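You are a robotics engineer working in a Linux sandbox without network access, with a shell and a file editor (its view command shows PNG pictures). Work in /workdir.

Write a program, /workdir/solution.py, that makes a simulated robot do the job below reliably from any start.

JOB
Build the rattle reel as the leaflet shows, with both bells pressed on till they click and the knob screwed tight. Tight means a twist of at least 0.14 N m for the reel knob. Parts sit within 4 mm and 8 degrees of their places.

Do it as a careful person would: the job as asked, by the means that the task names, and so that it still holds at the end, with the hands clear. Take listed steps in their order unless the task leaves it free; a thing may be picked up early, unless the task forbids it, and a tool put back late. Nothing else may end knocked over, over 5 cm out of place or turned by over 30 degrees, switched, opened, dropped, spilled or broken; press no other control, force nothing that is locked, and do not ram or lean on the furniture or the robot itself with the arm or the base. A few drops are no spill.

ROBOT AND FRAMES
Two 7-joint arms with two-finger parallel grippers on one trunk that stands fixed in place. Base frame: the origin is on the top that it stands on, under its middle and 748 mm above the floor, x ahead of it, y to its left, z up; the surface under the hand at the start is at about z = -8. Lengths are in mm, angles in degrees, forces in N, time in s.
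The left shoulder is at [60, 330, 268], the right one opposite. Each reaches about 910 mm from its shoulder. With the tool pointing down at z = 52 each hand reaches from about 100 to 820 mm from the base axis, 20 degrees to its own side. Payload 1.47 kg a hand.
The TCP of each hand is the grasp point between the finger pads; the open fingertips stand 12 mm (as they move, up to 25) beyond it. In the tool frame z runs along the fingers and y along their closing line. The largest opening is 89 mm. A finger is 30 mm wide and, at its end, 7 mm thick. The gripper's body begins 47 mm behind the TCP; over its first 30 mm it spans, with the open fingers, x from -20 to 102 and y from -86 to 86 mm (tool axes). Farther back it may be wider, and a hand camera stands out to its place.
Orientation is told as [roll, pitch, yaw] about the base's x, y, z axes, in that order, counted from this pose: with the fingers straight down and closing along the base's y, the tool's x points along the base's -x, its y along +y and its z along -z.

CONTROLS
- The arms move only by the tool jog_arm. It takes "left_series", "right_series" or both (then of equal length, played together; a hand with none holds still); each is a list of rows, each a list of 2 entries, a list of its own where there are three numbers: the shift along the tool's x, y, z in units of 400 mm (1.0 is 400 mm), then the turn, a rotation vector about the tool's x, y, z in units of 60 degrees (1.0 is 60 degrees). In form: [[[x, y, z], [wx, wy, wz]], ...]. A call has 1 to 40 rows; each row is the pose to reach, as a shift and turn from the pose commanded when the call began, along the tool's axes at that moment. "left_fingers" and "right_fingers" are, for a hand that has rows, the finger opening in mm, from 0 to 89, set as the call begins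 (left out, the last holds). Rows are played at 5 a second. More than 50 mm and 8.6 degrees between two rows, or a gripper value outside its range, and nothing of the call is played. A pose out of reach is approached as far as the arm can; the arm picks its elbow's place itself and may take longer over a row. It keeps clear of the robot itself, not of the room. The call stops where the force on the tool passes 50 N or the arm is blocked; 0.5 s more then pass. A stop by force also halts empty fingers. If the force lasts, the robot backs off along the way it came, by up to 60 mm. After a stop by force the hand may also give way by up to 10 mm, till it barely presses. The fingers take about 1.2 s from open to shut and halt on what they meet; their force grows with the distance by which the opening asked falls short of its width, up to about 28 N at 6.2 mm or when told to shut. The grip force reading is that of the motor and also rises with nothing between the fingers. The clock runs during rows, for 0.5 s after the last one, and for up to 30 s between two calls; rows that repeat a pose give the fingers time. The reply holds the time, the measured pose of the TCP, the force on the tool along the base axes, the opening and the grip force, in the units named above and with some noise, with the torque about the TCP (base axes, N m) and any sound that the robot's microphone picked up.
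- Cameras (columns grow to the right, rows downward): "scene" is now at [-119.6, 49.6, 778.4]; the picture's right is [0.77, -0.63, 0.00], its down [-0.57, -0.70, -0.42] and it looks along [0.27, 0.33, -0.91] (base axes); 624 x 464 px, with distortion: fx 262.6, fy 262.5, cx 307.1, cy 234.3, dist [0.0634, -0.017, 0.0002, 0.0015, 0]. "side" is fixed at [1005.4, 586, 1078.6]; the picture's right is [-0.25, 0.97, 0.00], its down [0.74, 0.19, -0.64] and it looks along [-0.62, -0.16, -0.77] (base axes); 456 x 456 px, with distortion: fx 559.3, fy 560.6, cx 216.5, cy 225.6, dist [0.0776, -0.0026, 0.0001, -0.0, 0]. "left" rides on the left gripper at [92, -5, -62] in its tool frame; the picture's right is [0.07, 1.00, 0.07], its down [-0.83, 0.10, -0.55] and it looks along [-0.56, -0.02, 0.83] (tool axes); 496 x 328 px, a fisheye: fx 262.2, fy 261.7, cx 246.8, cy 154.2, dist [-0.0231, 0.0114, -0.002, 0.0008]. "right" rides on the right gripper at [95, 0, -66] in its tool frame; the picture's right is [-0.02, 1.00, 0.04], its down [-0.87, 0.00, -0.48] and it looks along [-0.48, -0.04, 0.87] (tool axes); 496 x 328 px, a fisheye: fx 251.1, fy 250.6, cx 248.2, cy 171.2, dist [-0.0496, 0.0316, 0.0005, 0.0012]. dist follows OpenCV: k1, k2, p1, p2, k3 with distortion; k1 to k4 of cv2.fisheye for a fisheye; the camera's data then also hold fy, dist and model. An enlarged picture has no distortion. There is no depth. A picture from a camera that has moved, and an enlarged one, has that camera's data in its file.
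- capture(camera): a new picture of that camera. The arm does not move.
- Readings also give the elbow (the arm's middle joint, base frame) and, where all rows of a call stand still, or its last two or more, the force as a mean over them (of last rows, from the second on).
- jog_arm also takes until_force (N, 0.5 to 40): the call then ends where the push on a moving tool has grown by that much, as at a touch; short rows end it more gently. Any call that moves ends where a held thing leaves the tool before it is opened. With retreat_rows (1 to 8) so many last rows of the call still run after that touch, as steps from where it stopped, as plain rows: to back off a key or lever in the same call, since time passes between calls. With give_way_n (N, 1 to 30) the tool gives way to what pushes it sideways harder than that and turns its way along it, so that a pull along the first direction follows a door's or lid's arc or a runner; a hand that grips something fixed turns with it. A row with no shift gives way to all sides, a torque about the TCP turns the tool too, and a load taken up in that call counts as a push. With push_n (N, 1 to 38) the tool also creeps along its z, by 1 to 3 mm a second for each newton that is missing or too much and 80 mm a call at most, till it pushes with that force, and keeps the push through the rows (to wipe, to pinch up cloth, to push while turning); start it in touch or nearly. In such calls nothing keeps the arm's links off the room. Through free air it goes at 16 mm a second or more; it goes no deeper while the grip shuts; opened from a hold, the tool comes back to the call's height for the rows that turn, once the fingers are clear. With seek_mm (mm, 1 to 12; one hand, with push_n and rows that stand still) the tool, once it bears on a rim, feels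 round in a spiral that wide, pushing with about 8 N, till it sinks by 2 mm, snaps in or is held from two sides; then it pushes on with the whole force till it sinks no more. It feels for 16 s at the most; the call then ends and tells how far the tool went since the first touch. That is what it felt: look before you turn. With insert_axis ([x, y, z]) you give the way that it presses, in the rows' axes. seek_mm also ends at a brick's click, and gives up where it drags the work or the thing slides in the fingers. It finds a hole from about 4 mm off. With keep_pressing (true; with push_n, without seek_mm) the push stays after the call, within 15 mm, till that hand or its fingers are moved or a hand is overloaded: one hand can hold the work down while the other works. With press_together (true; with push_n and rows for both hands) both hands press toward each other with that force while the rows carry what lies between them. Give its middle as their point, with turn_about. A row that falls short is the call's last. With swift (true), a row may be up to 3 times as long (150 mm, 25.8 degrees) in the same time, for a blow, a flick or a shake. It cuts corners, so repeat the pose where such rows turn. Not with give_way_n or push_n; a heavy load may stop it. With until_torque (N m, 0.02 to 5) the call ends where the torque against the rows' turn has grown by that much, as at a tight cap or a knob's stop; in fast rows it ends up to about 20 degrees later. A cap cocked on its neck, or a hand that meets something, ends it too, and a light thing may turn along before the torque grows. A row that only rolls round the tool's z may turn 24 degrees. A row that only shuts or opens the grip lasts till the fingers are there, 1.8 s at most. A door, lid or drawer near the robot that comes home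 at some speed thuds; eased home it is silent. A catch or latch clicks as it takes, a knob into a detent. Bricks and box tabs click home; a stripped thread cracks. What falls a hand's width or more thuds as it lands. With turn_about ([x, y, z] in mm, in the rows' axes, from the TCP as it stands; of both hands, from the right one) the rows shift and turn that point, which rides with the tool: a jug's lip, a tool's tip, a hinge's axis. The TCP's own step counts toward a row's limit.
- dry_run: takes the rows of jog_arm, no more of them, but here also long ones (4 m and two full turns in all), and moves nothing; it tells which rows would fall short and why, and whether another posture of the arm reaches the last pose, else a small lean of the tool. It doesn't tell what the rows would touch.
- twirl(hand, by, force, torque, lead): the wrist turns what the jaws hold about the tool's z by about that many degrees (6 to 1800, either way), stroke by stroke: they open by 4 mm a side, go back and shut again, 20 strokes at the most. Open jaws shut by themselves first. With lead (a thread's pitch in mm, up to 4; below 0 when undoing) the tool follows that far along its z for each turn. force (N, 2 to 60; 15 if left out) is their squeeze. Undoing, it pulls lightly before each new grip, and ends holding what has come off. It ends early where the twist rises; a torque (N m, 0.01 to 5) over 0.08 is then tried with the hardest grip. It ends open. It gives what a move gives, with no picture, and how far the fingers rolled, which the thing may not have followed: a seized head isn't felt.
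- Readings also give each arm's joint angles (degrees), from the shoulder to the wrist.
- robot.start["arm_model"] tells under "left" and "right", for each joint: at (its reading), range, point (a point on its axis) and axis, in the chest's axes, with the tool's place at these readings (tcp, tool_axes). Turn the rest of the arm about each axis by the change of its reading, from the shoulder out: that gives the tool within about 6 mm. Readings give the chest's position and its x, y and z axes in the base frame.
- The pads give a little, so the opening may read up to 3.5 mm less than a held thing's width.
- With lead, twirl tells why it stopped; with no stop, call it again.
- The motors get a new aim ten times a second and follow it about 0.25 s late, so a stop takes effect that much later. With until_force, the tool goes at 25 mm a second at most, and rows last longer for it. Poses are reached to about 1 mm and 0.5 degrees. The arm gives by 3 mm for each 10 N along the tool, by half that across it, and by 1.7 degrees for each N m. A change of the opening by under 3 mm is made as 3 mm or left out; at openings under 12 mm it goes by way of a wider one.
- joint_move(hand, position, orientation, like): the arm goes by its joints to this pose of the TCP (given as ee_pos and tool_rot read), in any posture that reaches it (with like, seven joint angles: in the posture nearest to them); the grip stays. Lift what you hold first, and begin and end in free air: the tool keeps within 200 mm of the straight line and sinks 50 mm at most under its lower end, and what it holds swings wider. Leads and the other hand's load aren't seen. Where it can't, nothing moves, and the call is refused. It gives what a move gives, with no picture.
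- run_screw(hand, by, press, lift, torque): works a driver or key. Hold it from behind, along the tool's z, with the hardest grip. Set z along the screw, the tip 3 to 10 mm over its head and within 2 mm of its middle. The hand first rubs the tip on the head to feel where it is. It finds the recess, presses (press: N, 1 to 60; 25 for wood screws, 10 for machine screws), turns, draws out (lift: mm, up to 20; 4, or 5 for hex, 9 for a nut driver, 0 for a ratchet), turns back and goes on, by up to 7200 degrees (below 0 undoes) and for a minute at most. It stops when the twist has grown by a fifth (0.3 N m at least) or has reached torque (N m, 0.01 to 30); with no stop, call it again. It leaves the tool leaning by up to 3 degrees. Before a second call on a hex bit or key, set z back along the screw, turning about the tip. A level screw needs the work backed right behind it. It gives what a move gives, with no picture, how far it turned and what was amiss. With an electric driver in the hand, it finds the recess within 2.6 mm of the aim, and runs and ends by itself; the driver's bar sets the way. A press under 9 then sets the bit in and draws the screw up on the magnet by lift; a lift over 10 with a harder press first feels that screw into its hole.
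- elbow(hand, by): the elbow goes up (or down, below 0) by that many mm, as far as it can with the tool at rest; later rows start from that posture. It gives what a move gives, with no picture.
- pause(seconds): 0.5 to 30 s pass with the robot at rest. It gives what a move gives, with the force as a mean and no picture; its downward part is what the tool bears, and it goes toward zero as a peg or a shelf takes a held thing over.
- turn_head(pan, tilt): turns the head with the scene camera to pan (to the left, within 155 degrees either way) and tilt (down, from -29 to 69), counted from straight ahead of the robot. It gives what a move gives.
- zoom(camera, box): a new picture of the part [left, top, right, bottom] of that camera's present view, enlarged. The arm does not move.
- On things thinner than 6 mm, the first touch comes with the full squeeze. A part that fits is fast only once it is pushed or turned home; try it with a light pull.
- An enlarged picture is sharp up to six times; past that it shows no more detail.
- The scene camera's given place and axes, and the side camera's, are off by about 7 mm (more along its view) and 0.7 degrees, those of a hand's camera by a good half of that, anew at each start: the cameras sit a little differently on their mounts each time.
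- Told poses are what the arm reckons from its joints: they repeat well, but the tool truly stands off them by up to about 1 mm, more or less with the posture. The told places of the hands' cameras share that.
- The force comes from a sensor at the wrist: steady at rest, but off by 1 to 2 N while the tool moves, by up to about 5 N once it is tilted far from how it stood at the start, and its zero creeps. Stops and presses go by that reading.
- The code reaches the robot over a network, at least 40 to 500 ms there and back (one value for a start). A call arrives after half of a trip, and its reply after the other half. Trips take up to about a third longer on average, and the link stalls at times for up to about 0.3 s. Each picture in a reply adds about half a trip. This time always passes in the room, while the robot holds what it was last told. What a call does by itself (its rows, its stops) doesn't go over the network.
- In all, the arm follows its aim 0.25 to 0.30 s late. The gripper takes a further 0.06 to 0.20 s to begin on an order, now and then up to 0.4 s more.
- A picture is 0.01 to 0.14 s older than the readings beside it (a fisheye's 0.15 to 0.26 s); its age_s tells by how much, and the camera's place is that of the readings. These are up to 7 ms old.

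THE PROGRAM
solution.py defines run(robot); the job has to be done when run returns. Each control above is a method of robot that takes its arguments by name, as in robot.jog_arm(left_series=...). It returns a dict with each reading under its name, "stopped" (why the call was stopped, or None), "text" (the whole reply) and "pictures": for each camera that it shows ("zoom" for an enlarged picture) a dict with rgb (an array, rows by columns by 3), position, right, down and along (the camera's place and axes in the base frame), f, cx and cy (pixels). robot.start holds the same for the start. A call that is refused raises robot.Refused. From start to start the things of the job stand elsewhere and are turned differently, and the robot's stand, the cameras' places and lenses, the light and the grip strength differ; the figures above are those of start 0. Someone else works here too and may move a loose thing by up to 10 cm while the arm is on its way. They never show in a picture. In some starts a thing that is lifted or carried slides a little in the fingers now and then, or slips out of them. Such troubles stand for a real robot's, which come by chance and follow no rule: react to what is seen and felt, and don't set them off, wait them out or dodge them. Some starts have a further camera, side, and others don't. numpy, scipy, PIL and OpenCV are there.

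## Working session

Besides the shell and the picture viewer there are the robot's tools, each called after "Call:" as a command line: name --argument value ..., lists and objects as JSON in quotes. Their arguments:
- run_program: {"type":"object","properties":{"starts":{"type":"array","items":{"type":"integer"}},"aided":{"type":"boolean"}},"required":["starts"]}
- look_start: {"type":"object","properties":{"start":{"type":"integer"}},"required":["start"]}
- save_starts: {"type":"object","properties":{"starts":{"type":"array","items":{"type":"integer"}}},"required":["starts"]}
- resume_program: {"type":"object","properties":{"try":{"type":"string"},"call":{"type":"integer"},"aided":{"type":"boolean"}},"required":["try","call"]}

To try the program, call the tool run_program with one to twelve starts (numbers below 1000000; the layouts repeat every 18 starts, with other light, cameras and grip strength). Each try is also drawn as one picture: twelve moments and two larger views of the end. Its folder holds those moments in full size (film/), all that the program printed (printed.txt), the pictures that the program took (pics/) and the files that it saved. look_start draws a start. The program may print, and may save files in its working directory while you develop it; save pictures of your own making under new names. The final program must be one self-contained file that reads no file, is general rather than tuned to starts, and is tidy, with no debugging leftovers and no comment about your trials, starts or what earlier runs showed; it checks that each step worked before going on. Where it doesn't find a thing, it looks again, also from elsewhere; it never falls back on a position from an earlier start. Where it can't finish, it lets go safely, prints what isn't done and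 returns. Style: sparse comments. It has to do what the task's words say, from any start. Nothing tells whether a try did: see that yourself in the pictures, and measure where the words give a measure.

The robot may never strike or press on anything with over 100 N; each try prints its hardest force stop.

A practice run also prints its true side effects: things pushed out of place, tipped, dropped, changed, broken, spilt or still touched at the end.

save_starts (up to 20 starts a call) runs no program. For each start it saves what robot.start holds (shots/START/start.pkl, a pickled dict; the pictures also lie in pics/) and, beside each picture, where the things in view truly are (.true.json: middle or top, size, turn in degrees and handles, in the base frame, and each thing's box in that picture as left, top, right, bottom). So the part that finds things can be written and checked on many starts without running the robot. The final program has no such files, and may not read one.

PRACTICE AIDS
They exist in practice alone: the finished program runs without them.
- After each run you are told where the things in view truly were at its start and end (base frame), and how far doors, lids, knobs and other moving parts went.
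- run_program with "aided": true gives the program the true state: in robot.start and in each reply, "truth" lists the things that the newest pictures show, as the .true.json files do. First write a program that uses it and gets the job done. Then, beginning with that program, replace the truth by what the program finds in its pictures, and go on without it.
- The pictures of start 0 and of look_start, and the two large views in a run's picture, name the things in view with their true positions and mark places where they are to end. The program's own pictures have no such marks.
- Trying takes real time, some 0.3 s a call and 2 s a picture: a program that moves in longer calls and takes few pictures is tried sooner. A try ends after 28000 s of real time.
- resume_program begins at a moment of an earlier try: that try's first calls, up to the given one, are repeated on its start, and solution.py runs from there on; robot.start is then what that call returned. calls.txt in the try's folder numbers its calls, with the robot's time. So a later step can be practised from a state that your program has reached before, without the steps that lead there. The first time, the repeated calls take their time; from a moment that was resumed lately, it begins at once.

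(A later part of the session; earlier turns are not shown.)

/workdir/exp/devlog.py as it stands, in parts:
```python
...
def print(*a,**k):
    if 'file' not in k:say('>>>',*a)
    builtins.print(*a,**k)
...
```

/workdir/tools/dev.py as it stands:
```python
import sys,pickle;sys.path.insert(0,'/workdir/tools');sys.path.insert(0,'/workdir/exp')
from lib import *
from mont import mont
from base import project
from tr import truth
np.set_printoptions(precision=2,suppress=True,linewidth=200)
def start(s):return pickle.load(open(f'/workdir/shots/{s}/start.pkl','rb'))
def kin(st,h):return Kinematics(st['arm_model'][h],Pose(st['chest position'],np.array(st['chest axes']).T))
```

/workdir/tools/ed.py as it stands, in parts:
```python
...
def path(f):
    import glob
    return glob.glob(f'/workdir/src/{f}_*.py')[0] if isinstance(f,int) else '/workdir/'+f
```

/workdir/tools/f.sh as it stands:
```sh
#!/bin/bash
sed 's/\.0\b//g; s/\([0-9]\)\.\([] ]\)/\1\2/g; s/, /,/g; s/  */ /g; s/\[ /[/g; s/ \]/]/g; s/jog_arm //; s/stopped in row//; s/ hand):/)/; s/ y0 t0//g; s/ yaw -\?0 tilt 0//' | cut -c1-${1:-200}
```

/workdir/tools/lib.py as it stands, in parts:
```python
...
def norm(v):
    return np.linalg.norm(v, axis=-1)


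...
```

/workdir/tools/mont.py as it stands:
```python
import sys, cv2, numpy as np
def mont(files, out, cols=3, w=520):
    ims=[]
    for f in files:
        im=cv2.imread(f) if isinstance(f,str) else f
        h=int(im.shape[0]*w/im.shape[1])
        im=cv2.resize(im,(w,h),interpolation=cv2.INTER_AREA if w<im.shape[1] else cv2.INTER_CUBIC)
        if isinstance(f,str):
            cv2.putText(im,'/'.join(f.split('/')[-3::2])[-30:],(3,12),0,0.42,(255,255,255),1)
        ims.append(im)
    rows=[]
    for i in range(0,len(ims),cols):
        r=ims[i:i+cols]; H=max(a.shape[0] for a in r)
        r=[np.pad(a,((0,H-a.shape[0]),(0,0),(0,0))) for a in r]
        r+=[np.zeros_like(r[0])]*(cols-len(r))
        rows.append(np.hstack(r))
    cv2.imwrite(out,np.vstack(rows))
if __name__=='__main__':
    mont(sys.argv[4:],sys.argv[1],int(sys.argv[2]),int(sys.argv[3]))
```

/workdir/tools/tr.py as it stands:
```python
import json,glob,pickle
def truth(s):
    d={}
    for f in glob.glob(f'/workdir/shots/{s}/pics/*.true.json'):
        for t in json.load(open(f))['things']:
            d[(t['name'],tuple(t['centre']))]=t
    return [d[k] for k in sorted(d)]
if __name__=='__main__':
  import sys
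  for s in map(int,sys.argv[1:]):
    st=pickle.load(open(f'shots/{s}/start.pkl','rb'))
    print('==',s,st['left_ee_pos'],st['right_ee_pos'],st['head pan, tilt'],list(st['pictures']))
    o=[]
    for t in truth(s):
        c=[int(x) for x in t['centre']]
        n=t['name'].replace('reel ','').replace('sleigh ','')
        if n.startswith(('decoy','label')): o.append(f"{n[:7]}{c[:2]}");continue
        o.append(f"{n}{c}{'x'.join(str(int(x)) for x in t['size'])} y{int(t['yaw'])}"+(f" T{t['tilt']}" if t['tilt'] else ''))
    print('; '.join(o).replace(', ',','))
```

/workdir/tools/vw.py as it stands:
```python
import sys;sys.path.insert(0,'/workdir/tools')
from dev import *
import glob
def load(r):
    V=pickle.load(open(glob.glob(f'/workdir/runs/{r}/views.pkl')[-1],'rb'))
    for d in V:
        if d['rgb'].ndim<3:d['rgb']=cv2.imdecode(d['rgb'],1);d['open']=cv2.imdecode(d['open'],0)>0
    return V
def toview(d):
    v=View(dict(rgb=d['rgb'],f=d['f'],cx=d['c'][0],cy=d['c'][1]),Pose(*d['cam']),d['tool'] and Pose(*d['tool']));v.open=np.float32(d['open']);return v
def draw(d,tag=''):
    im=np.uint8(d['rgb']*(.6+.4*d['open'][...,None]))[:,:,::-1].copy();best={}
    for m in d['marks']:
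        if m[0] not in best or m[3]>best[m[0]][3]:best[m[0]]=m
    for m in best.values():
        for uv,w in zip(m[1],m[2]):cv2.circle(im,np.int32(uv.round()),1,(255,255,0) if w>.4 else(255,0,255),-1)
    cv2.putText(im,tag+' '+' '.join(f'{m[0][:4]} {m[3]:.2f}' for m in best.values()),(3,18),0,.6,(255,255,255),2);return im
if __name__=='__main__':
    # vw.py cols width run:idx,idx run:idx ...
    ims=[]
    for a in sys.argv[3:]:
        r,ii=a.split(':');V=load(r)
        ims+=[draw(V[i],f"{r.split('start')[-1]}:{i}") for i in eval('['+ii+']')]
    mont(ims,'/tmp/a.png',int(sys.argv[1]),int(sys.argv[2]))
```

```bash
cd /workdir && ls runs/014_start17 && cat runs/014_start17/out.txt | cut -c1-230 | sed -n 1,110p
```

```text
calls.txt
film
film.png
out.txt
pics
printed.txt
solution.py
views.pkl
[15] scan v 0 wall[425.  -3.]t0 0.76; cove[ 160. -173.]t0 0.79; pegg[192.  32.]t0 0.76; spac[ 415. -174.]t0 0.82; knob[442. 153.]t0 0.70; rung[650. 247.]t0 0.71; rung[592.  -6.]t0 0.71; rung[526. 109.]t0 0.66; rung[440.  83.]t0 0.
[59] calib right [-4.55 -3.17 -3.12] [-0.09 -0.45  0.1 ] size 0.9434 table -0.85 [412.8   4.3  -0.9] yaw 8.6 tilt 0.0 scene err [-12.23   6.97   4.15]  ERR[-0.1 -0.7  0.7] y-0 t0
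[59] PICK spacer fit right cost 3.5 lean 38 [ -30.   15.   40.  128.   23.   66. -139.] call 26
[67] inspect v 13 spacer [ 404.2 -167.7   -0.9] yaw 0.0 tilt 0.0 moved [ 1.1 -0.2] 0.82 0.21 0.21 0.30  ERR[ 0.2 -0.7  0.8] y0 t0
[78] load v 14 spac shift [-0.9  0.   0.4] turn [ 0. -0.  0.] 0.81 23.5 prior  ERR[ 0.5 -0.6 -0.5] y0 t0 now  ERR[ 0.5 -0.6 -0.5] y0 t0
[82] load v 15 spac shift [-1.   0.2  0.3] turn [ 0.  -0.1  0.1] 0.82 23.5 prior  ERR[-0.1 -0.3 -0.4] y0 t0 now  ERR[-0.1 -0.3 -0.4] y0 t0
[82] reel v 16 [413.2   4.3  -0.9] yaw 8.6 tilt 0.2 0.82  ERR[ 0.4 -0.6  0.6] y-0 t0
[104] slide True [0.48 0.26 0.06] F [ 0.3 -0.9  3.9] call 51 [  28.   36.    2.  101.   29.   71. -144.]
[110] reel v 17 [413.1   4.5  -1.1] yaw 8.6 tilt 0.2 0.81  ERR[ 0.3 -0.4  0.4] y-0 t0
[110] seated v 17 spacer True 0.77 dz -2.3  ERR[-0.8 -0.5  0.5] y0 t0
[114] scan v 18 cove[ 148. -169.]t0 0.63; pegg[179.  37.]t0 0.64; knob[428. 160.]t0 0.74; rung[426.  90.]t0 0.66; rung[637. 254.]t0 0.71; rung[580.   1.]t0 0.71; rung[514. 116.]t0 0.66; bell[ 661. -757.]t94 0.54; bell[634.  24.]t0
[114] PICK pegged disc fit right cost 4.4 lean 38 [  75.  -13.  -13.  157.   69.   30. -116.] call 59
[122] inspect v 21 pegged disc [179.1  37.8  -0.9] yaw 102.4 tilt 0.0 moved [0.3 0.5] 0.48 0.56 0.36 0.37  ERR[ 0.1 -0.2  0.3] y-90 t0
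[122] >>> Setback: the pegged disc lies otherwise than it seemed
[122] PICK pegged disc fit right cost 4.0 lean 38 [  23.   30.   46.  109.   -3.   84. -149.] call 62
[128] inspect v 22 pegged disc [179.1  37.9  -0.9] yaw 102.4 tilt 0.0 moved [0. 0.] 0.69 0.71 0.38 0.38  ERR[ 0.1 -0.1  0.3] y-90 t0
[137] load v 23 pegg shift [ 1.1  0.3 -1.3] turn [-0.1  0.6  0.2] 0.61 23.5 prior  ERR[ 0.2 -0.3 -0.2] y-90 t0 now  ERR[ 0.2 -0.3 -0.2] y-90 t0
[142] load v 24 pegg shift [ 0.4 -0.3 -1. ] turn [0.3 0.2 0.2] 0.67 23.5 prior  ERR[ 1.   0.2 -1.1] y90 t0 now  ERR[ 1.   0.2 -1.1] y90 t0
[142] reel v 25 [413.5   4.4  -0.6] yaw 8.6 tilt 0.1 0.83  ERR[ 0.6 -0.6  0.9] y-0 t0
[164] slide True [-0.08  0.12 -0.31] F [-0.6 -0.2  3.5] call 86 [  25.   23.    4.  118.   44.   56. -131.]
[170] reel v 26 [413.2   4.2  -0.7] yaw 8.6 tilt 0.1 0.80 0.53 0.53 0.53  ERR[ 0.4 -0.8  0.8] y-0 t0  ERR[-0.4 -0.9  0.7] y90 t0
[170] seated v 26 pegged disc True 0.57 dz 1.7  ERR[-0.4 -0.9  0.7] y90 t0
[175] inspect v 27 bell [580.9  69.2  10.3] yaw -123.8 tilt 94.0 moved [4.1 0.1] 0.75 0.34 0.75 0.23  ERR[-0.2 -1.4  1.5] y-180 t94
[178] inspect v 28 bell [641.9  10.4  10.3] yaw -73.4 tilt 94.0 moved [ 4.  -1.1] 0.73 0.30 0.34 0.30  ERR[ 0.3 -0.6  1.5] y180 t94
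[191] POSTURE [ -28.    1.   -3.   94.    8.   91. -136.] [ -38.    1.    8.   94.    8.   91. -136.]
[214] calib left [2.94 1.05 5.74] [ 0.01  0.22 -0.11] size 0.9434 table -0.85 [413.2   4.7  -0.7] yaw 8.7 tilt 0.0 scene err [-12.23   6.97   4.15]  ERR[ 0.1 -0.3  0.8] y-0 t0
[214] PICK bell lay left cost 12.9 lean -42 [ 15.  31.   6. 105.  64.  33.  74.] call 110
[224] inspect v 35 bell [641.3  11.7  10.3] yaw -73.9 tilt 94.0 moved [-0.5  1.3] 0.61 0.50 0.21 0.54  ERR[-0.2  0.7  1.5] y179 t94
[232] load v 36 bell shift [-0.9  0.3  2.2] turn [0.1 1.5 0.5] 0.75 18.7 prior  ERR[-0.5 -0.1 -1.6] y175 t94 now  ERR[-0.5 -0.1 -1.6] y175 t94
[242] load v 37 bell shift [-1.3  0.4  1.9] turn [0.  0.8 0. ] 0.77 18.7 prior  ERR[-0.7  0.2 -1.7] y0 t0 now  ERR[-0.7  0.2 -1.7] y0 t0
[251] PICK bell fit left cost 3.8 lean 0 [ 56.  30.  -0.  96.  -0.  54. 131.] call 127
[254] inspect v 38 bell [ 395.8 -158.1   -0.9] yaw 0.0 tilt 0.0 moved [ 1. -0.] 0.71 0.35 0.36 0.32  ERR[-0.2 -0.1  0.7] y0 t0
[262] load v 39 bell shift [-0.1  0.3  0.8] turn [-0.  -0.4 -0. ] 0.73 19.7 prior  ERR[-0.1 -0.1 -0.7] y0 t0 now  ERR[-0.1 -0.1 -0.7] y0 t0
[266] load v 40 bell shift [-0.8  0.4  1.3] turn [-0.1 -0.5 -0. ] 0.72 19.7 prior  ERR[-0.4  0.3 -0.8] y0 t0 now  ERR[-0.4  0.3 -0.8] y0 t0
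[266] reel v 41 [413.    4.5  -1. ] yaw 8.7 tilt 0.1 0.82 0.56 0.56 0.56  ERR[-0.  -0.6  0.6] y-0 t0  ERR[-0.8 -0.8  0.5] y90 t0
[277] slide True [ 0.13 -0.21  0.43] F [ 0.  -0.1  0.5] call 145 [ 46.  16.   1. 124.  -0.  39. 101.]
[309] press False [393.3 -19.3  85.8] F [-1.  -2.3 12.1] T [-0.07 -0.03 -0.02] call 171
[313] reel v 42 [413.8   5.5  -0.8] yaw 8.7 tilt 0.1 0.83 0.29 0.58 0.33  ERR[-0.2 -0.6  0.7] y-0 t0  ERR[-0.3 -0.3  0.6] y90 t0
[313] seated v 42 bell True 0.33 dz -0.1  ERR[-1.3 -0.8  0.4] y0 t0
[313] >>> NOT SEATED bell False
[316] PICK bell lay left cost 14.4 lean -30 [ 42.  45. -41.  84.  55.  83.  44.] call 176
[322] inspect v 43 bell [581.1  70.9  10.3] yaw -123.2 tilt 94.0 moved [0.1 1.8] 0.60 0.54 0.32 0.40  ERR[-0.1  0.4  1.5] y-179 t94
[331] load v 44 bell shift [-1.5  0.3  2.3] turn [-0.  -0.8 -0.1] 0.68 18.4 prior  ERR[-0.5 -0.1 -1.4] y-148 t94 now  ERR[-0.5 -0.1 -1.4] y-148 t94
[333] REFUSED joint_move was refused: it found no way there; nothing moved
[342] load v 45 bell shift [-2.6  0.4  3. ] turn [ 0.  -0.8  0. ] 0.70 18.4 prior  ERR[ 2.  -0.6 -1.8] y0 t1 now  ERR[ 2.  -0.6 -1.8] y0 t1
[347]   #193 jog_arm {'until_force': 4} stopped in row 11 (left hand): touch [326.4, -157.6, 26.5] F [-0.4, 0.0, 0.8] T [-0.03, -0.04, 0.02]
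[350] PICK bell fit left cost 3.6 lean 0 [ 63.  22.  -0. 108.  -0.  49.  18.] call 195
[356] inspect v 46 bell [ 303.2 -157.9   -0.9] yaw 0.0 tilt 0.0 moved [-1.5  0.1] 0.73 0.38 0.33 0.37  ERR[-0.8 -0.9  0.7] y0 t0
[364] load v 47 bell shift [-0.5  0.3  1.2] turn [-0.1 -0.3 -0. ] 0.70 19.7 prior  ERR[ 0.1  0.8 -0.7] y0 t0 now  ERR[ 0.1  0.8 -0.7] y0 t0
[370] load v 48 bell shift [-0.9 -0.   1.1] turn [ 0.  -0.6  0. ] 0.70 19.7 prior  ERR[ 0.2  0.5 -0.5] y0 t0 now  ERR[ 0.2  0.5 -0.5] y0 t0
[370] reel v 49 [413.9   5.5  -1. ] yaw 8.7 tilt 0.1 0.65 0.59 0.59 0.59  ERR[-0.  -0.6  0.5] y-0 t0  ERR[-0.3 -0.3  0.2] y90 t0
[380] slide True [-0.17 -0.23  0.35] F [-0.5 -0.1  0.8] call 214 [ 40.  16.  -1. 125.   1.  39.  84.]
[412] press False [434.6  30.   85.6] F [ 0.  -1.5 12.4] T [-0.07 -0.06  0.06] call 240
[415] reel v 50 [413.7   5.2  -1. ] yaw 8.7 tilt 0.1 0.62 0.30 0.59 0.59  ERR[-0.3 -0.9  0.6] y-0 t0  ERR[-0.6 -0.5  0.5] y-90 t0
[415] seated v 50 bell True 0.57 dz 2.2  ERR[1.3 0.3 0.3] y0 t0
[415] >>> NOT SEATED bell False
[418] PICK rung fit left cost 2.4 lean 0 [ 25.  13.  -0. 118.  -0.  48.  70.] call 245
[423] inspect v 51 rung [513.  117.6  -0.9] yaw 0.0 tilt 0.0 moved [-1.1  1.1] 0.83 0.22 0.23 0.36  ERR[-0.  -0.4  0.7] y0 t0
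[432] load v 52 rung shift [-0.5  0.2  0.8] turn [0.1 0.3 0. ] 0.75 17.7 prior  ERR[-0.3  0.2 -0.7] y0 t0 now  ERR[-0.3  0.2 -0.7] y0 t0
[436] POSTURE [ 46.  -3.  -0. 117.   0.  65.  11.] [ 32.  -3.  14. 117.   1.  65.  11.]
[438] POSTURE [ 46.   0.  -0. 124.   0.  55.  11.] [ 32.   1.  14. 124.   0.  56.  11.]
[438] load v 53 rung shift [-0.5  0.3  0.9] turn [0.  0.3 0. ] 0.78 17.7 prior  ERR[ 0.4  0.2 -0.4] y0 t0 now  ERR[ 0.4  0.2 -0.4] y0 t0
[438] reel v 54 [413.6   5.   -0.8] yaw 8.7 tilt 0.1 0.81 0.56 0.56 0.34  ERR[-0.5 -1.   0.8] y-0 t0  ERR[-0.8 -0.7  0.6] y-90 t0
[449] slide True [ 0.62 -0.6  -0.65] F [-0.9  0.2  2.1] call 264 [ 33.  10.  14. 130.  -3.  40.  14.]
[454] reel v 55 [413.7   5.   -0.8] yaw 8.7 tilt 0.1 0.82 0.61 0.61 0.61  ERR[-0.4 -1.   0.7] y-0 t0  ERR[ 0.  -0.5  0.3] y90 t0
[454] seated v 55 rung True 0.83 dz -0.8  ERR[-0.  -0.6  0.2] y0 t0
[456] PICK rung fit left cost 2.4 lean 0 [32. 33. -0. 88. -0. 59. 62.] call 269
[460] inspect v 56 rung [578.7   2.7  -0.9] yaw 0.0 tilt 0.0 moved [-0.9  1.4] 0.83 0.36 0.16 0.14  ERR[-0.3 -1.3  0.7] y0 t0
[469] load v 57 rung shift [-0.5  0.1  0.9] turn [ 0.8  0.2 -0. ] 0.72 17.7 prior  ERR[-0.4  0.6 -0.7] y0 t1 now  ERR[-0.4  0.6 -0.7] y0 t1
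[474] load v 58 rung shift [-0.3  0.4  1.3] turn [ 0.7  0.2 -0. ] 0.78 17.7 prior  ERR[-0.8  0.4 -0.7] y0 t1 now  ERR[-0.8  0.4 -0.7] y0 t1
[474] reel v 59 [413.7   4.8  -0.9] yaw 8.8 tilt 0.0 0.78 0.54 0.54 0.33  ERR[-0.3 -1.2  0.6] y-0 t0  ERR[-0.1 -0.7  0.2] y-90 t0
[489] slide True [-0.38 -0.37 -0.38] F [-0.6 -0.2  2.5] call 290 [ 39.  17.   0. 120.   0.  43.   5.]
[494] reel v 60 [413.7   4.9  -0.9] yaw 8.8 tilt 0.0 0.76 0.59 0.59 0.59  ERR[-0.3 -1.1  0.6] y-0 t0  ERR[-0.1 -0.5  0.2] y90 t0
[494] seated v 60 rung True 0.82 dz -0.0  ERR[-0.1 -0.6  0.3] y0 t0
[499] scan v 61 rung[428.  90.]t0 0.73; rung[636. 257.]t0 0.76; cove[ 148. -169.]t0 0.63; knob[428. 160.]t0 0.74; bell[ 661. -757.]t94 0.54
[499] PICK rung fit left cost 3.4 lean 0 [  7.  27.  -0.  98.  -0.  55. -68.] call 298
[507] inspect v 64 rung [635.6 256.5  -0.9] yaw 0.0 tilt 0.0 moved [-0.2 -0.2] 0.78 0.16 0.35 0.10  ERR[-0.4 -0.5  0.7] y0 t0
[517] load v 65 rung shift [-0.8  0.2  1. ] turn [-0.3  0.3  0. ] 0.83 18.0 prior  ERR[ 1.3  0.4 -0.7] y0 t0 now  ERR[ 1.3  0.4 -0.7] y0 t0
[521] load v 66 rung shift [-0.6  0.2  1. ] turn [-0.3  0.4  0. ] 0.82 18.0 prior  ERR[ 0.1  0.4 -0.7] y0 t1 now  ERR[ 0.1  0.4 -0.7] y0 t1
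[521] reel v 67 [414.    5.2  -1. ] yaw 8.7 tilt 0.1 0.81 0.65 0.65 0.64  ERR[-0.  -0.9  0.5] y-0 t0  ERR[ 0.3 -0.4 -0.1] y90 t0
[536] slide True [ 0.13 -0.36 -0.2 ] F [-0.7  0.5  2.2] call 321 [ 30.   9.  10. 132.  -2.  40.   7.]
[541] reel v 68 [414.    5.4  -0.7] yaw 8.7 tilt 0.1 0.82 0.67 0.67 0.67  ERR[-0.1 -0.7  0.8] y-0 t0  ERR[-0.7 -0.5  0. ] y90 t0
[541] seated v 68 rung True 0.85 dz -0.4  ERR[ 0.3 -0.3 -0.1] y0 t0
[544] PICK rung fit left cost 3.8 lean 0 [ 33.   2.  -0. 132.  -0.  45. 108.] call 326
[548] inspect v 69 rung [427.   90.5  -0.9] yaw 0.0 tilt 0.0 moved [-0.5  0.4] 0.84 0.11 0.15 0.22  ERR[ 0.  -0.5  0.7] y0 t0
[557] load v 70 rung shift [-0.3  0.2  0.8] turn [ 0.   0.2 -0. ] 0.83 18.0 prior  ERR[-0.8 -0.7 -0.7] y0 t0 now  ERR[-0.8 -0.7 -0.7] y0 t0
[564] load v 71 rung shift [-0.2  0.6  0.8] turn [-0.   0.4  0. ] 0.78 18.0 prior  ERR[-0.5  0.4 -0.1] y0 t0 now  ERR[-0.5  0.4 -0.1] y0 t0
[564] reel v 72 [413.5   4.7  -0.8] yaw 8.7 tilt 0.1 0.82 0.62 0.62 0.62  ERR[-0.6 -1.3  0.7] y-0 t0  ERR[-1.3 -0.7 -0.2] y90 t0
[579] slide True [ 0.14  0.04 -0.6 ] F [-1.6  1.4  5.2] call 348 [ 44.  18.   1. 118.  -1.  44.  11.]
[584] reel v 73 [413.6   4.4  -0.8] yaw 8.7 tilt 0.1 0.81 0.68 0.68 0.68  ERR[-0.4 -0.6  0.8] y-0 t0  ERR[-1.  -0.6  0.3] y90 t0
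[584] seated v 73 rung True 0.83 dz -0.0  ERR[-0.6 -0.9  0. ] y0 t0
[587] PICK cover disc fit left cost 2.1 lean 0 [ 80.  15.  -0. 118.  -0.  47.   4.] call 353
[590] inspect v 74 cover disc [ 148.1 -168.    -0.9] yaw 13.4 tilt 0.0 moved [-0.4  0.6] 0.67 0.46 0.46 0.45  ERR[-0.9 -0.   0.4] y0 t0
[602] load v 75 cove shift [ 1.3 -0.1 -0.8] turn [-0.1  0.4 -0. ] 0.72 24.5 prior  ERR[ 0.   0.7 -0.4] y0 t0 now  ERR[ 0.   0.7 -0.4] y0 t0
[606] load v 76 cove shift [ 0.7  0.5 -0.6] turn [0.1 0.4 0.1] 0.70 24.5 prior  ERR[ 0.3 -0.  -0.7] y1 t0 now  ERR[ 0.3 -0.  -0.7] y1 t0
[606] reel v 77 [413.8   5.2  -0.8] yaw 8.7 tilt 0.1 0.81 0.74 0.74 0.74  ERR[-0.3  0.1  0.8] y-0 t0  ERR[-0.6 -0.2  0.5] y90 t0
[625] slide True [ 0.36 -0.13  0.02] F [-0.5 -0.1  2.9] call 378 [ 44.  10.  -2. 123.   1.  47.  52.]
[632] reel v 78 [413.8   5.1  -0.9] yaw 8.7 tilt 0.1 0.73 0.69 0.69 0.40  ERR[-0.2 -0.   0.6] y-0 t0  ERR[-0.5 -0.7  0.5] y90 t0
[632] seated v 78 cover disc True 0.73 dz 2.0  ERR[-0.3 -0.5  0.3] y-0 t0
[634] PICK knob fit left cost 1.5 lean 0 [ 25.  -1.  -0. 140.  -0.  41.  10.] call 384
[636] POSTURE [ 25.  -1.  -0. 140.  -0.  41.  10.] [ 35.  -1. -10. 140.  -0.  40.  10.]
[638] inspect v 79 knob [430.2 161.3  -0.9] yaw -0.0 tilt 0.0 moved [2.2 1.4] 0.52  ERR[ 0.2 -0.7  0.6] y0 t0
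[649] load v 80 knob shift [-1.1  0.3  0.8] turn [ 0.   2.1 -0. ] 0.52 29.9 prior  ERR[ 0.1  0.5 -0.6] y0 t0 now  ERR[ 0.1  0.5 -0.6] y0 t0
[652] load v 81 knob shift [-2.2 -0.4  1.6] turn [ 0. -4.  0.] 0.54 29.6 prior  ERR[ 0.5  1.6 -0.6] y0 t0 now  ERR[ 0.5  1.6 -0.6] y0 t0
[652] reel v 82 [413.9   5.   -0.9] yaw 8.8 tilt 0.1 0.76 0.64 0.64 0.43  ERR[-0.1  0.   0.6] y-0 t0  ERR[-0.1 -1.1  0.4] y90 t0
[665]   #407 jog_arm {'until_force': 4} stopped in row 7 (left hand): touch [413.6, 5.2, 148.9] F [0.1, -0.2, 0.4] T [-0.01, 0.03, 0.01]
[665] Traceback (most recent call last):
  File "solution.py", line 1699, in run
    try:Job(robot).build()
        ~~~~~~~~~~~~~~~~^^
```

```bash
cd /workdir && python tools/vw.py 3 520 014_start17:21,22,23,26,41,42
```

```text
(no output)
```

View /tmp/a.png

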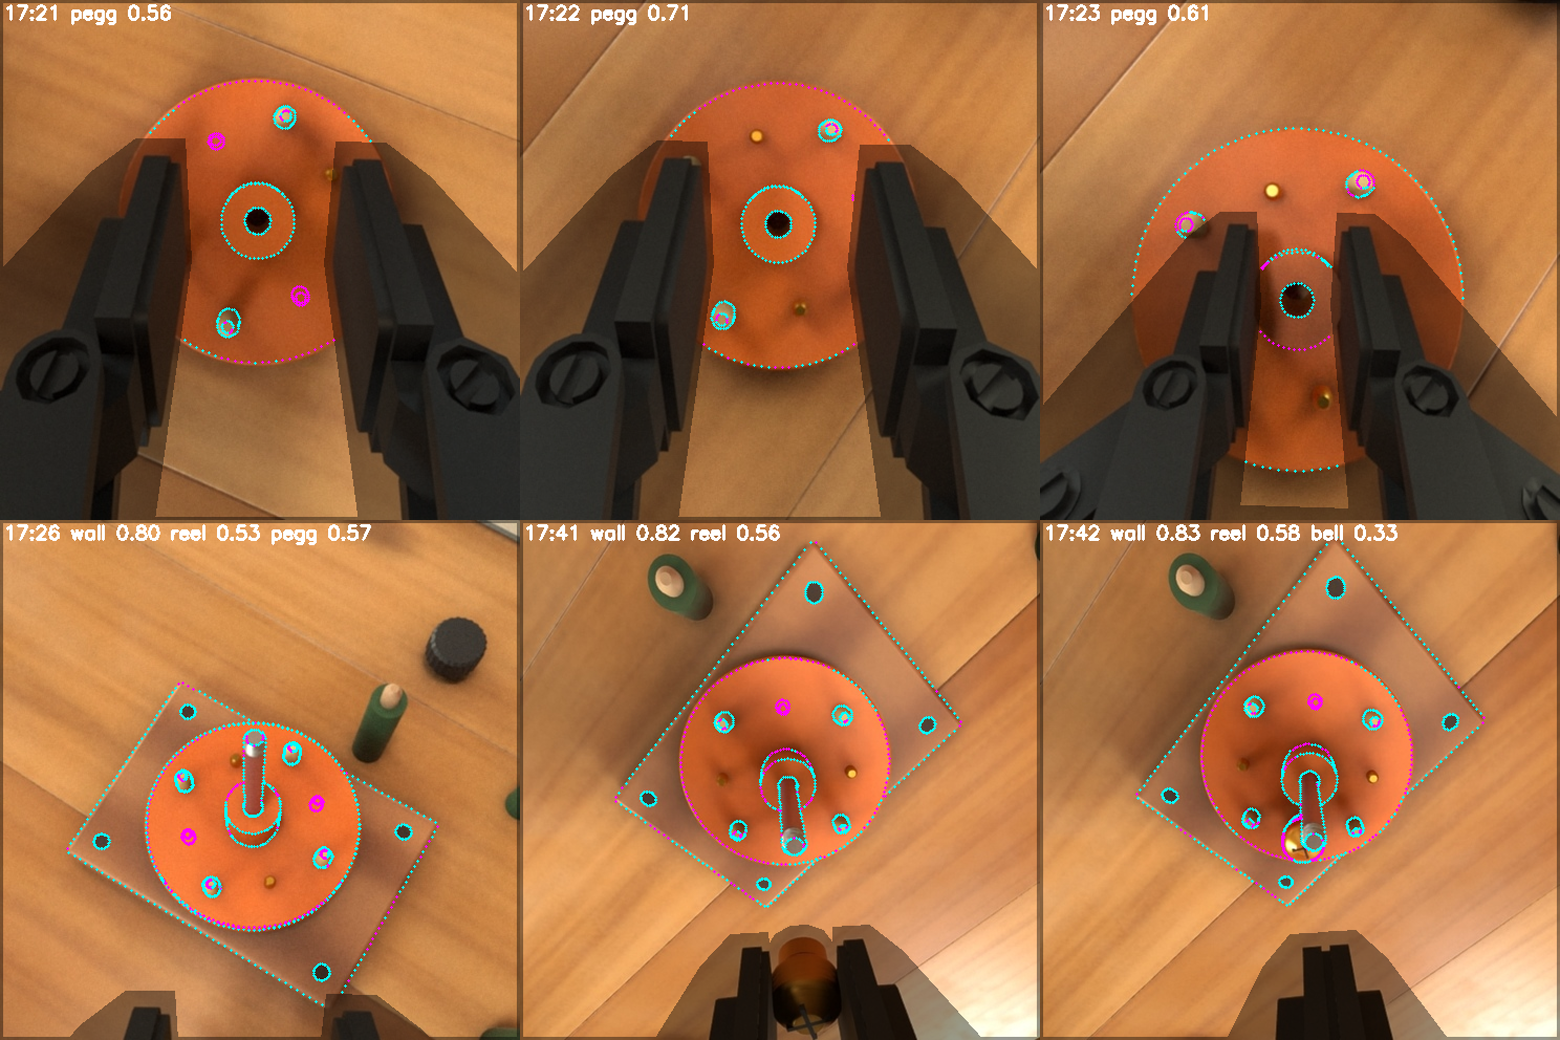

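```bash
cd /workdir && python tools/tr.py 0 9 11 | cut -c1-200; grep -v REFUSED runs/014_start11/out.txt | tools/f.sh 170 | sed -n 1,62p | grep -v "^.\{5,7\}\(load\|reel\)"
```

```text
== 0 [68.4, 730.1, 331.2] [386.3, 62.6, 287.1] [50.8, 65.2] ['scene', 'right', 'left', 'side']
axle spacer[378,450,-1]25x25x14 y127; cover disc[89,562,5]105x105x25 y-13; decoy b[410,-79]; decoy w[225,-50]; decoy w[329,-107]; label f[107,1007]; pegged disc[363,659,7]105x105x29 y-179; knob[404,26
== 9 [376.7, 404.8, 305.9] [453.3, 90.4, 258.9] [31.3, 60.2] ['scene', 'right', 'left', 'side']
axle spacer[282,114,-1]25x25x14 y154; cover disc[248,425,5]105x105x25 y-61; decoy b[358,-257]; decoy w[298,-191]; pegged disc[348,595,7]105x105x29 y109; knob[457,260,3]31x31x20 y-85; leaflet[605,213,1
== 11 [68.6, 730.3, 296.7] [463.0, 16.7, 339.7] [47.1, 58.4] ['scene', 'right', 'left', 'side']
axle spacer[273,425,-2]25x25x13 y84; cover disc[118,658,4]104x104x25 y-171; decoy b[413,-58]; decoy w[217,-46]; decoy w[318,-7]; pegged disc[456,629,6]104x104x29 y11; knob[184,451,2]31x31x20 y87; leaf
[10] scan v 0 wall[217 281]t0 0.74; cove[104 659]t0 0.73; rung[377 217]t0 0.78; rung[75 138]t0 0.82; rung[58 225]t0 0.77; spac[-94 830]t90 0.60; bell[349 295]t94 0.75
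[46] calib left [-2.75 2.84 -2.23] [-0.05 0.32 -0.13] size 0.9612 table -8.53 [231.3 280.1 -8.5] yaw 90.1 tilt 0 scene err [13.93 -1.01 -3.53] ERR[0.3 0.1 0.1]
[47] scan v 13 pegg[456 631]t0 0.70; rung[86 138]t0 0.71; spac[272 426]t0 0.81; rung[391 217]t0 0.76; knob[183 453]t0 0.82; rung[69 225]t0 0.78; rung[150 416]t0 0.79; bel
[47] PICK spacer fit left cost 5 lean 38 [-49 -22 -7 166 37 60 -141] call 28
[58] inspect v 16 spacer [272.5 424.3 -8.5] moved [0.6 -1.5] 0.81 0.23 0.23 0.21 ERR[-0.5 -0.7 0.2]
[89] slide True [-0.07 0.14 0.01] F [0.7 0.4 0.4] call 51 [33 -15 -51 168 19 50 -150]
[95] seated v 20 spacer True 0.78 dz -1.3 ERR[-1 -0.5 -0.3]
[100] scan v 21 cove[118 659]t0 0.69; pegg[455 630]t0 0.65; bell[333 457]t94 0.68; rung[86 138]t0 0.71; rung[391 217]t0 0.76; knob[183 453]t0 0.82; rung[69 225]t0 0.78; r
[100] PICK pegged disc fit left cost 4.1 lean 38 [-88 13 41 133 52 34 -113] call 59
[108] inspect v 24 pegged disc [455.7 629 -8.5] yaw 10.7 tilt 0 moved [0.3 -1] 0.38 0.46 0.68 0.37 ERR[-0.3 0 -0.1] y-0 t0
[141] slide True [0.34 -0.2 -0.98] F [0.1 0 3.9] call 82 [21 -20 -39 168 16 57 -147]
[148] seated v 28 pegged disc True 0.69 dz 0.5 ERR[-0.4 -0.4 -0.1]
[151] inspect v 29 bell [373.9 305.6 2.9] yaw 52.8 tilt 94 moved [1.7 -1] 0.59 0.77 0.36 0.30 ERR[0.2 0.4 -0] y180 t94
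[154] inspect v 30 bell [335.2 468.8 2.9] yaw 87.6 tilt 94 moved [1.5 -1.1] 0.79 0.48 0.42 0.36 ERR[0.7 0 -0] y180 t94
[162] scan v 31 rung[86 136]t0 0.74; rung[392 215]t0 0.71; rung[69 223]t0 0.69; knob[184 451]t0 0.76; rung[150 414]t0 0.71; bell[366 295]t94 1.00; bell[335 456]t94 1.00; 
[162] PICK bell lay left cost 16.5 lean -42 [-7 -17 10 164 -57 50 -45] call 94
[175] inspect v 34 bell [334.8 468.9 2.9] yaw 87.7 tilt 94 moved [-0.4 0.1] 0.76 0.74 0.52 0.34 ERR[0.3 0.2 -0] y180 t94
[193] #108 {'until_force': 4}  11 (left) touch [352.2,466.8,19.6] F [0,-0.1,0.9] T [0.03,0,-0.04]
[196] PICK bell fit left cost 6.8 lean 0 [-22 -18 -0 159 -0 39 -122] call 110
[200] inspect v 37 bell [348.5 446 -8.5] moved [-0.5 -0] 0.71 0.36 0.36 0.27 ERR[-0.5 -0 0.2]
[223] slide True [0.49 -0.86 0.96] F [0.2 0.2 0.6] call 131 [21 -40 0 180 -0 40 -25]
[229] #135 {'until_force': 4}  9 (left) touch [254,256.6,82.2] F [0.2,-0.3,1.7] T [0.01,0.01,0]
[235] #141 {} heard: snap [254.7,256.4,80.1] F [0.8,-0.5,21.4] T [-0.03,0.13,0]
[238] press True [250.8 257.3 81.2] F [2.4 -1.6 5.3] T [-0.01 -0.02 -0.02] call 144
[241] seated v 41 bell True 0.47 dz -0.1 ERR[-0.5 -0.1 -0.2]
[244] PICK bell lay left cost 17.2 lean 0 [6 -18 -0 160 -0 38 59] call 149
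[256] inspect v 42 bell [373.7 305.4 2.9] yaw 52.6 tilt 94 moved [-0.3 -0.1] 0.43 0.75 0.35 0.75 ERR[-0 0.3 -0] y180 t94
[279] PICK bell lay left cost 19.2 lean -42 [-18 -0 -6 146 44 63 35] call 167
[285] inspect v 45 bell [384.6 306.9 2.9] yaw -90.1 tilt 94 moved [-0.3 -0.4] 0.67 0.30 0.58 0.36 ERR[-0.4 -0.4 -0] y114 t94
[310] PICK bell fit left cost 11.6 lean 0 [2 -15 -0 156 -0 39 22] call 186
[318] inspect v 48 bell [384.1 319.9 -8.5] moved [-0.8 -0.1] 0.68 0.36 0.39 0.30 ERR[0.1 -0.1 0.2]
[619] >>> Setback: the bell cannot be brought there
[628] #317 {'until_force': 4}  11 (left) touch [385.4,319.8,25.5] F [-0.1,-0.2,1.3] T [0.02,0.02,0.01]
[630] PICK bell fit left cost 11.2 lean 0 [2 -15 -0 156 -0 39 22] call 319
[634] inspect v 51 bell [386.4 320.4 -8.5] moved [2.3 0.5] 0.69 0.36 0.31 0.26 ERR[-0.6 -0.6 0.2]
[903] >>> Setback: the bell cannot be brought there
[916] PICK bell fit left cost 11.1 lean 0 [2 -15 -0 156 -0 39 22] call 442
[920] inspect v 54 bell [388.6 320.8 -8.5] moved [2.1 0.5] 0.69 0.37 0.27 0.31 ERR[-0.4 -0.2 0.2]
[1217] >>> Setback: the bell cannot be brought there
```

```bash
cd /workdir && grep -n "left the tool" -B4 -A14 runs/014_start23/out.txt | tools/f.sh 230; cat tools/fake.py tools/stuck.py
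```

```text
50-[380] load v 44 bell shift [-0.6 0.5 1.1] turn [0 0.6 0] 0.79 20.9 prior ERR[0.2 -0.6 -1.5] y177 t94 now ERR[0.2 -0.6 -1.5] y177 t94
51-[390] PICK bell lay left cost 11.2 lean -42 [63 63 -3 44 -18 111 -30] call 173
52-[399] inspect v 45 bell [390.2 -85.7 10.4] yaw 91.5 tilt 94 moved [-2.9 -0.8] 0.71 0.68 0.58 0.36 ERR[-0.4 0.1 1.5] y-100 t94
53-[412] load v 46 bell shift [-0.4 0.1 1.2] turn [0.1 1 0.6] 0.73 19.4 prior ERR[-1.1 -0.4 -1.1] y-100 t94 now ERR[-1.1 -0.4 -1.1] y-100 t94
54:[414] #185 {}  5 (left) the held thing left the tool [391.1,-115.5,104.3] F [-0.8,0.2,-0.1] T [-0.06,-0.11,-0.08]
55-[414] >>> Setback: the bell is not in the fingers
56-[419] inspect v 47 bell [389.2 -95.7 -1.3] moved [-1.9 19.8] 0.42 0.38 0.23 0.30 ERR[0.2 -2.7 2.9] y-155 t75
57-[419] PICK bell fit left cost 3.5 lean 0 [52 21 -0 110 -0 49 -38] call 188
58-[426] inspect v 48 bell [388.6 -78.3 10.4] yaw 90.8 tilt 94 moved [-0.4 4.2] 0.33 0.40 0.28 0.34 ERR[-0.2 1.6 0.5] y-64 t75
59-[426] >>> Setback: the bell lies otherwise than it seemed
60-[426] PICK bell lay left cost 11 lean -42 [63 60 -2 49 -17 109 -28] call 191
61-[433] inspect v 49 bell [388.9 -78.4 10.4] yaw 90 tilt 94 moved [0.1 -0.1] 0.42 0.43 0.41 0.38 ERR[-0.1 1.4 0.5] y-65 t75
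62-[446] load v 50 bell shift [0.6 0.2 -1.3] turn [-0 0.1 -0.1] 0.74 20.2 prior ERR[-1.4 -0.1 0.6] y-69 t78 now ERR[-1.4 -0.1 0.6] y-69 t78
63-[454] load v 51 bell shift [1.5 0.1 -2.2] turn [0 0 0.2] 0.73 20.2 prior ERR[-1.6 0 0.2] y0 t16 now ERR[-1.6 0 0.2] y0 t16
64-[464] PICK bell fit left cost 3.7 lean 0 [52 20 -0 111 -0 48 -18] call 209
65-[470] inspect v 52 bell [389.2 -86.1 -1.3] moved [0.4 5.3] 0.66 0.31 0.36 0.36 ERR[-0.8 0.9 0.9]
66-[479] load v 53 bell shift [0 -0.3 0.1] turn [0.1 -1.4 0] 0.69 20.5 prior ERR[-1.1 0.6 -0.9] now ERR[-1.1 0.6 -0.9]
67-[484] load v 54 bell shift [-0.3 0.2 0.8] turn [0 -0.3 0] 0.71 20.5 prior ERR[-0.8 -0.2 -0.9] now ERR[-0.8 -0.2 -0.9]
68-[484] reel v 55 [256.8 56.4 -1.7] yaw 86.5 tilt 0.1 0.63 0.60 0.60 0.60 ERR[-0.3 0.3 -0.1] ERR[-0.8 0.7 -0.1]
"""kinematic dry run of the planner: fake.py 'layouts' [shuffle seed] [v]"""
import os;os.environ['OMP_NUM_THREADS']=os.environ['OPENBLAS_NUM_THREADS']='1'
import sys;sys.path.insert(0,'/workdir/tools')
from data import *
import lib,time,traceback
class Sim:
    Refused=KeyError
    def __init__(s,n):s.start=start(n);s.log=[]
    def rep(s,h,q,op=None):
        p=h.arm.pose(q);r={'stopped':None,'text':'',h.side+'_joint angles':list(q),h.side+'_ee_pos':list(p.p),h.side+'_tool_rot':Rotation.from_matrix(p.R@DOWN).as_euler('xyz',degrees=True)}
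        if op is not None:r[h.side+'_opening']=op if op else s.w
        return r
    def joint_move(s,hand,like,**k):return s.rep(s.rig.hands[hand=='right'],like)
    def jog_arm(s,**k):
        h=s.rig.hands['right_series' in k];q=h.joints;bad=None
        for p,w in k[h.side+'_series']:
            (n,),(ok,)=h.arm.solve([h.aim@Pose(np.array(p)*400,turn(np.array(w)*60))],[q])
            if not ok or abs(n-q).max()>60:bad='short';s.log.append('SHORT@'+[f.name for f in traceback.extract_stack() if f.name not in('jog','line','shift','call','jog_arm')][-1]);break
            q=n
        return dict(s.rep(h,q,k.get(h.side+'_fingers')),stopped=bad)
def one(a):
    n,seed=a;sim=Sim(n);job=Job(sim);sim.rig=job.rig;sg=job.sight;room=job.room;T=true_room(n);T.feet=room.feet;rng=np.random.default_rng(seed*100+n);log=sim.log
    lib.print=lambda *a:log.append('!'+' '.join(map(str,a)))
    if seed:
        for p in T.parts:
            if p.shape is PLATE and rng.random()<.6:continue
            for _ in range(50):
                spot=T.spot(T.middle(p))+compass(rng.uniform(0,360))*rng.uniform(30,100)
                tilt=round(p.pose.tilt) if rng.random()<.75 else rng.choice(TILTS[p.shape])
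                new=p.shape.rests(tilt,spot,T.size)[0].turned(turn(Z*rng.uniform(0,360)),spot)
                if min(d.min() for d in T.distances(new(p.shape.hull()),[p]))>25 and spot[0]>30 and min(norm(spot[:2]-[60,y]) for y in(330,-330))>120+p.shape.radius:p.pose=new;break
    def survey():
        for h in job.rig.hands:h.park()
        room.parts[:]=T.parts;room.leaflets=T.leaflets;room.size=T.size;room.table=T.table;sg.cells[:]=0
        for t in truth(n):
            if t['name'].startswith('decoy'):sg.cells[norm(sg.places-t['centre'][:2])<45]=1
        sg.index_clutter()
        for p in room.parts:p.merit=.8
    def cal(h,g):
        k=0
        for d,l,a,i in PLATE_VIEWS:
            c,q=sg.viewpoints(h,g(30*Z),(d,d+50),(l,l/2+10),a,i)
            if c.min()<np.inf:h.travel(q[c.argmin()]);k+=1
        h.calibrated=True;sg.move_plate(g);sg.stands.append(g.p);log.append(f'cal{h.side[0]}{k}')
    def insp(h,p):p.merit=1;sg.stands.append(p.pose.p)
    sg.survey=survey;sg.calibrate=cal;sg.secure_plate=lambda:cal(sg.approach(sg.plate.pose(30*Z),(430,360)),sg.plate.pose);sg.inspect=insp
    sg.watch_load=sg.watch_reel=sg.scout=lambda *a:None;sg.is_seated=lambda *a:True
    job.press=job.start_thread=job.screw=lambda *a:True
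    _p=job.pick
    def pick(p):
        sim.w=room.width(p.part.shape,p.hold)-.8;t=p.part.pose@p.hold
        log.append(f"{p.part.shape.name[:2]}{'~' if p.places else ''}{p.hand.side[0].upper()}{np.degrees(np.arcsin(t.R[2,0])):.0f}:{p.cost:.0f}".replace('-0:','0:'));_p(p)
    _a=job.advance
    def adv(s):
        if time.process_time()-t>75 or sum(x[0]=='!' for x in log)>3:raise TimeoutError
        _a(s)
    job.advance=adv
    job.pick=pick;t=time.process_time()
    try:job.build()
    except TimeoutError:log.append('TIMEOUT');pickle.dump([(p.shape.name,p.pose.p,p.pose.R,p.fitted) for p in room.parts],open(f'/tmp/stuck{n}_{seed}.pkl','wb'))
    except Exception:log.append(traceback.format_exc()[-700:])
    out=[x for i,x in enumerate(log) if not i or x!=log[i-1] or x[0]!='!']
    print(n,seed,'%.0fs'%(time.process_time()-t),'OK' if not job.missing() else'FAIL',' '.join(out)[:900],flush=True)
if __name__=='__main__':
    from multiprocessing import Pool
    with Pool(2) as P:P.map(one,[(n,s) for s in(eval(sys.argv[2]) if len(sys.argv)>2 else[0]) for n in eval(sys.argv[1])],1)
import sys;sys.path.insert(0,'/workdir/tools')
from fake import *
def stuck(n,seed=0):
    sim=Sim(n);job=Job(sim);sim.rig=job.rig;sg=job.sight;room=job.room;T=true_room(n)
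    room.leaflets=T.leaflets;room.size=T.size;room.table=T.table;sg.cells[:]=0
    for t in truth(n):
        if t['name'].startswith('decoy'):sg.cells[norm(sg.places-t['centre'][:2])<45]=1
    sg.index_clutter()
    for name,p,R,f in pickle.load(open(f'/tmp/stuck{n}_{seed}.pkl','rb')):
        q=Part([s for s in KIT if s.name==name][0],Pose(p,R));q.fitted=f;room.parts.append(q);sg.stands.append(p)
    return job
def why(h,tool,op,skip=()):
    out=[]
    seeds=h.arm.facing(heading(tool(-200*Z)-h.arm.shoulder))+ELBOWS
    q,ok=h.arm.solve([tool]*len(seeds),seeds)
    for a,o in zip(q,ok):
        if not o:out.append('IK');continue
        tb=gripper_balls(op);(P,),r=h.arm.balls(a[None],tb);names=['mast','feet']+['leaf']*len(h.room.leaflets)+[p.shape.name for p in h.room.parts if p not in skip]+['clutter']
        least=np.where(r>39,8,r/8);hit=[f'{n}@{(d-r-least)[5:].argmin()+5}:{(d-r-least)[5:].min():.0f}' for n,d in zip(names,h.room.distances(P,skip)) if (d-r-least)[5:].min()<0]
        if (P[5:,2]-r[5:]-(least*(r>5))[5:]<h.room.table).any():hit.append('table')
        c=h.crowding(a[None],tb,skip)[0];out.append(','.join(hit) or('self/other' if c==np.inf else'%.1f+%.1f'%(3*c,h.strain(a[None])[0])))
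    return out
```

```bash
cd /workdir && cat tools/data.py tools/dev.py; python - <<'E'
import sys;sys.path.insert(0,'tools')
from data import *
s=start(0)
for h in('left',):
    m=s['arm_model'][h];print(m['range'])
for n in range(18):
    for t in truth(n):
        if t['name']=='reel wall plate':
            c=np.array(t['centre'][:2]);print(n,c,t['yaw'],'dL %.0f dR %.0f mast %.0f'%(norm(c-[60,330]),norm(c-[60,-330]),norm(c)),start(n)['head pan, tilt'])
E
```

```text
from dev import *
import glob
NAMES={'reel wall plate':PLATE,'axle spacer':SPACER,'pegged disc':PEGGED,'reel rung':RUNG,'cover disc':COVER,'sleigh bell':BELL,'reel knob':KNOB}
def survey(s):
    L=pickle.load(open(glob.glob(f'/workdir/runs/00[56]_start{s}/log.pkl')[0],'rb'))
    return L
SS=[0,1,3,4,5,6,7,8,9,11,12,13,15,16,17]
def true_room(s):
    room=Room(start(s)['head pan, tilt'][0]);T=truth(s)
    for t in T:
        if t['name']=='reel wall plate':room.size=t['size'][0]/170;room.table=t['foot_top_z'][0]
    for t in T:
        c=np.array(t['centre'],float)
        if t['name'] in NAMES:
            sh=NAMES[t['name']];R=turn(Z*t['yaw'])@turn(Y*t['tilt']);room.parts.append(Part(sh,Pose(c-R[:,2]*sh.height*room.size/2,R)))
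        if t['name']=='reel leaflet':room.leaflets.append(Pose(c*[1,1,0]+Z*room.table-compass(t['yaw']+90)*t['size'][1]/2,turn(Z*t['yaw'])))
    return room
class FakeRobot:
    def __init__(self,st):self.start=st
def views_of(s):
    L=survey(s);st=start(s);rig=Rig(FakeRobot(st));out=[]
    for grp in (L[1:6],L[6:7],L[7:8],L[8:9]):
        if not grp:continue
        rig.state.update(grp[0]['st']);V=[View(l['pic'],camera_pose(l['pic'])) for l in grp]
        for v,l in zip(V,grp):
            rig.mask(v,22 if l['cam']=='scene' else 10)
            if l['cam']!='scene':
                h=rig.hands[l['cam']=='right'];tool=h.pose;y,tip,spare=44,12,6
                for side in(-1,1):v.cover(tool([(x, side * (y + out), z) for x in (-16 - spare, 16 + spare) for out, z in ((-spare, tip + spare), (8 + spare, tip + spare), (14 + spare, tip - 10), (30, tip - 60), (-spare, tip - 60))]))
        out.append(V)
    return out
import sys,pickle;sys.path.insert(0,'/workdir/tools');sys.path.insert(0,'/workdir/exp')
from lib import *
from mont import mont
from base import project
from tr import truth
np.set_printoptions(precision=2,suppress=True,linewidth=200)
def start(s):return pickle.load(open(f'/workdir/shots/{s}/start.pkl','rb'))
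def kin(st,h):return Kinematics(st['arm_model'][h],Pose(st['chest position'],np.array(st['chest axes']).T))
[[-175.0, 175.0], [-116.0, 118.0], [-175.0, 175.0], [-3.0, 181.0], [-175.0, 175.0], [-95.0, 178.0], [-175.0, 175.0]]
0 [259. 419.] -178.0 dL 218 dR 775 mast 493 [50.8, 65.2]
1 [324.  -1.] -101.0 dL 423 dR 422 mast 324 [5.4, 61.9]
2 [276. -40.] -94.0 dL 428 dR 362 mast 279 [-3.0, 63.0]
3 [267.  55.] -24.0 dL 344 dR 437 mast 273 [6.0, 65.5]
4 [246. -28.] -89.0 dL 403 dR 355 mast 248 [7.6, 68.0]
5 [258.  57.] -93.0 dL 337 dR 435 mast 264 [7.6, 69.1]
6 [ 255. -117.] 177.0 dL 488 dR 289 mast 281 [-5.6, 64.1]
7 [263. -63.] -75.0 dL 442 dR 335 mast 270 [2.2, 65.2]
8 [259. -40.] -147.0 dL 420 dR 352 mast 262 [13.1, 61.6]
9 [280. 254.] 172.0 dL 233 dR 624 mast 378 [31.3, 60.2]
10 [306. 114.] -163.0 dL 327 dR 508 mast 327 [12.1, 63.7]
11 [231. 280.] -90.0 dL 178 dR 634 mast 363 [47.1, 58.4]
12 [226. -36.] -39.0 dL 402 dR 338 mast 229 [2.7, 62.5]
13 [292.  -4.] -90.0 dL 407 dR 400 mast 292 [-7.1, 67.6]
14 [344. -52.] -173.0 dL 476 dR 397 mast 348 [16.4, 62.9]
15 [248.  -8.] -89.0 dL 387 dR 373 mast 248 [13.0, 65.3]
16 [174. -71.] -56.0 dL 417 dR 283 mast 188 [-3.5, 65.3]
17 [413.   5.] -171.0 dL 480 dR 487 mast 413 [-2.8, 60.5]
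```

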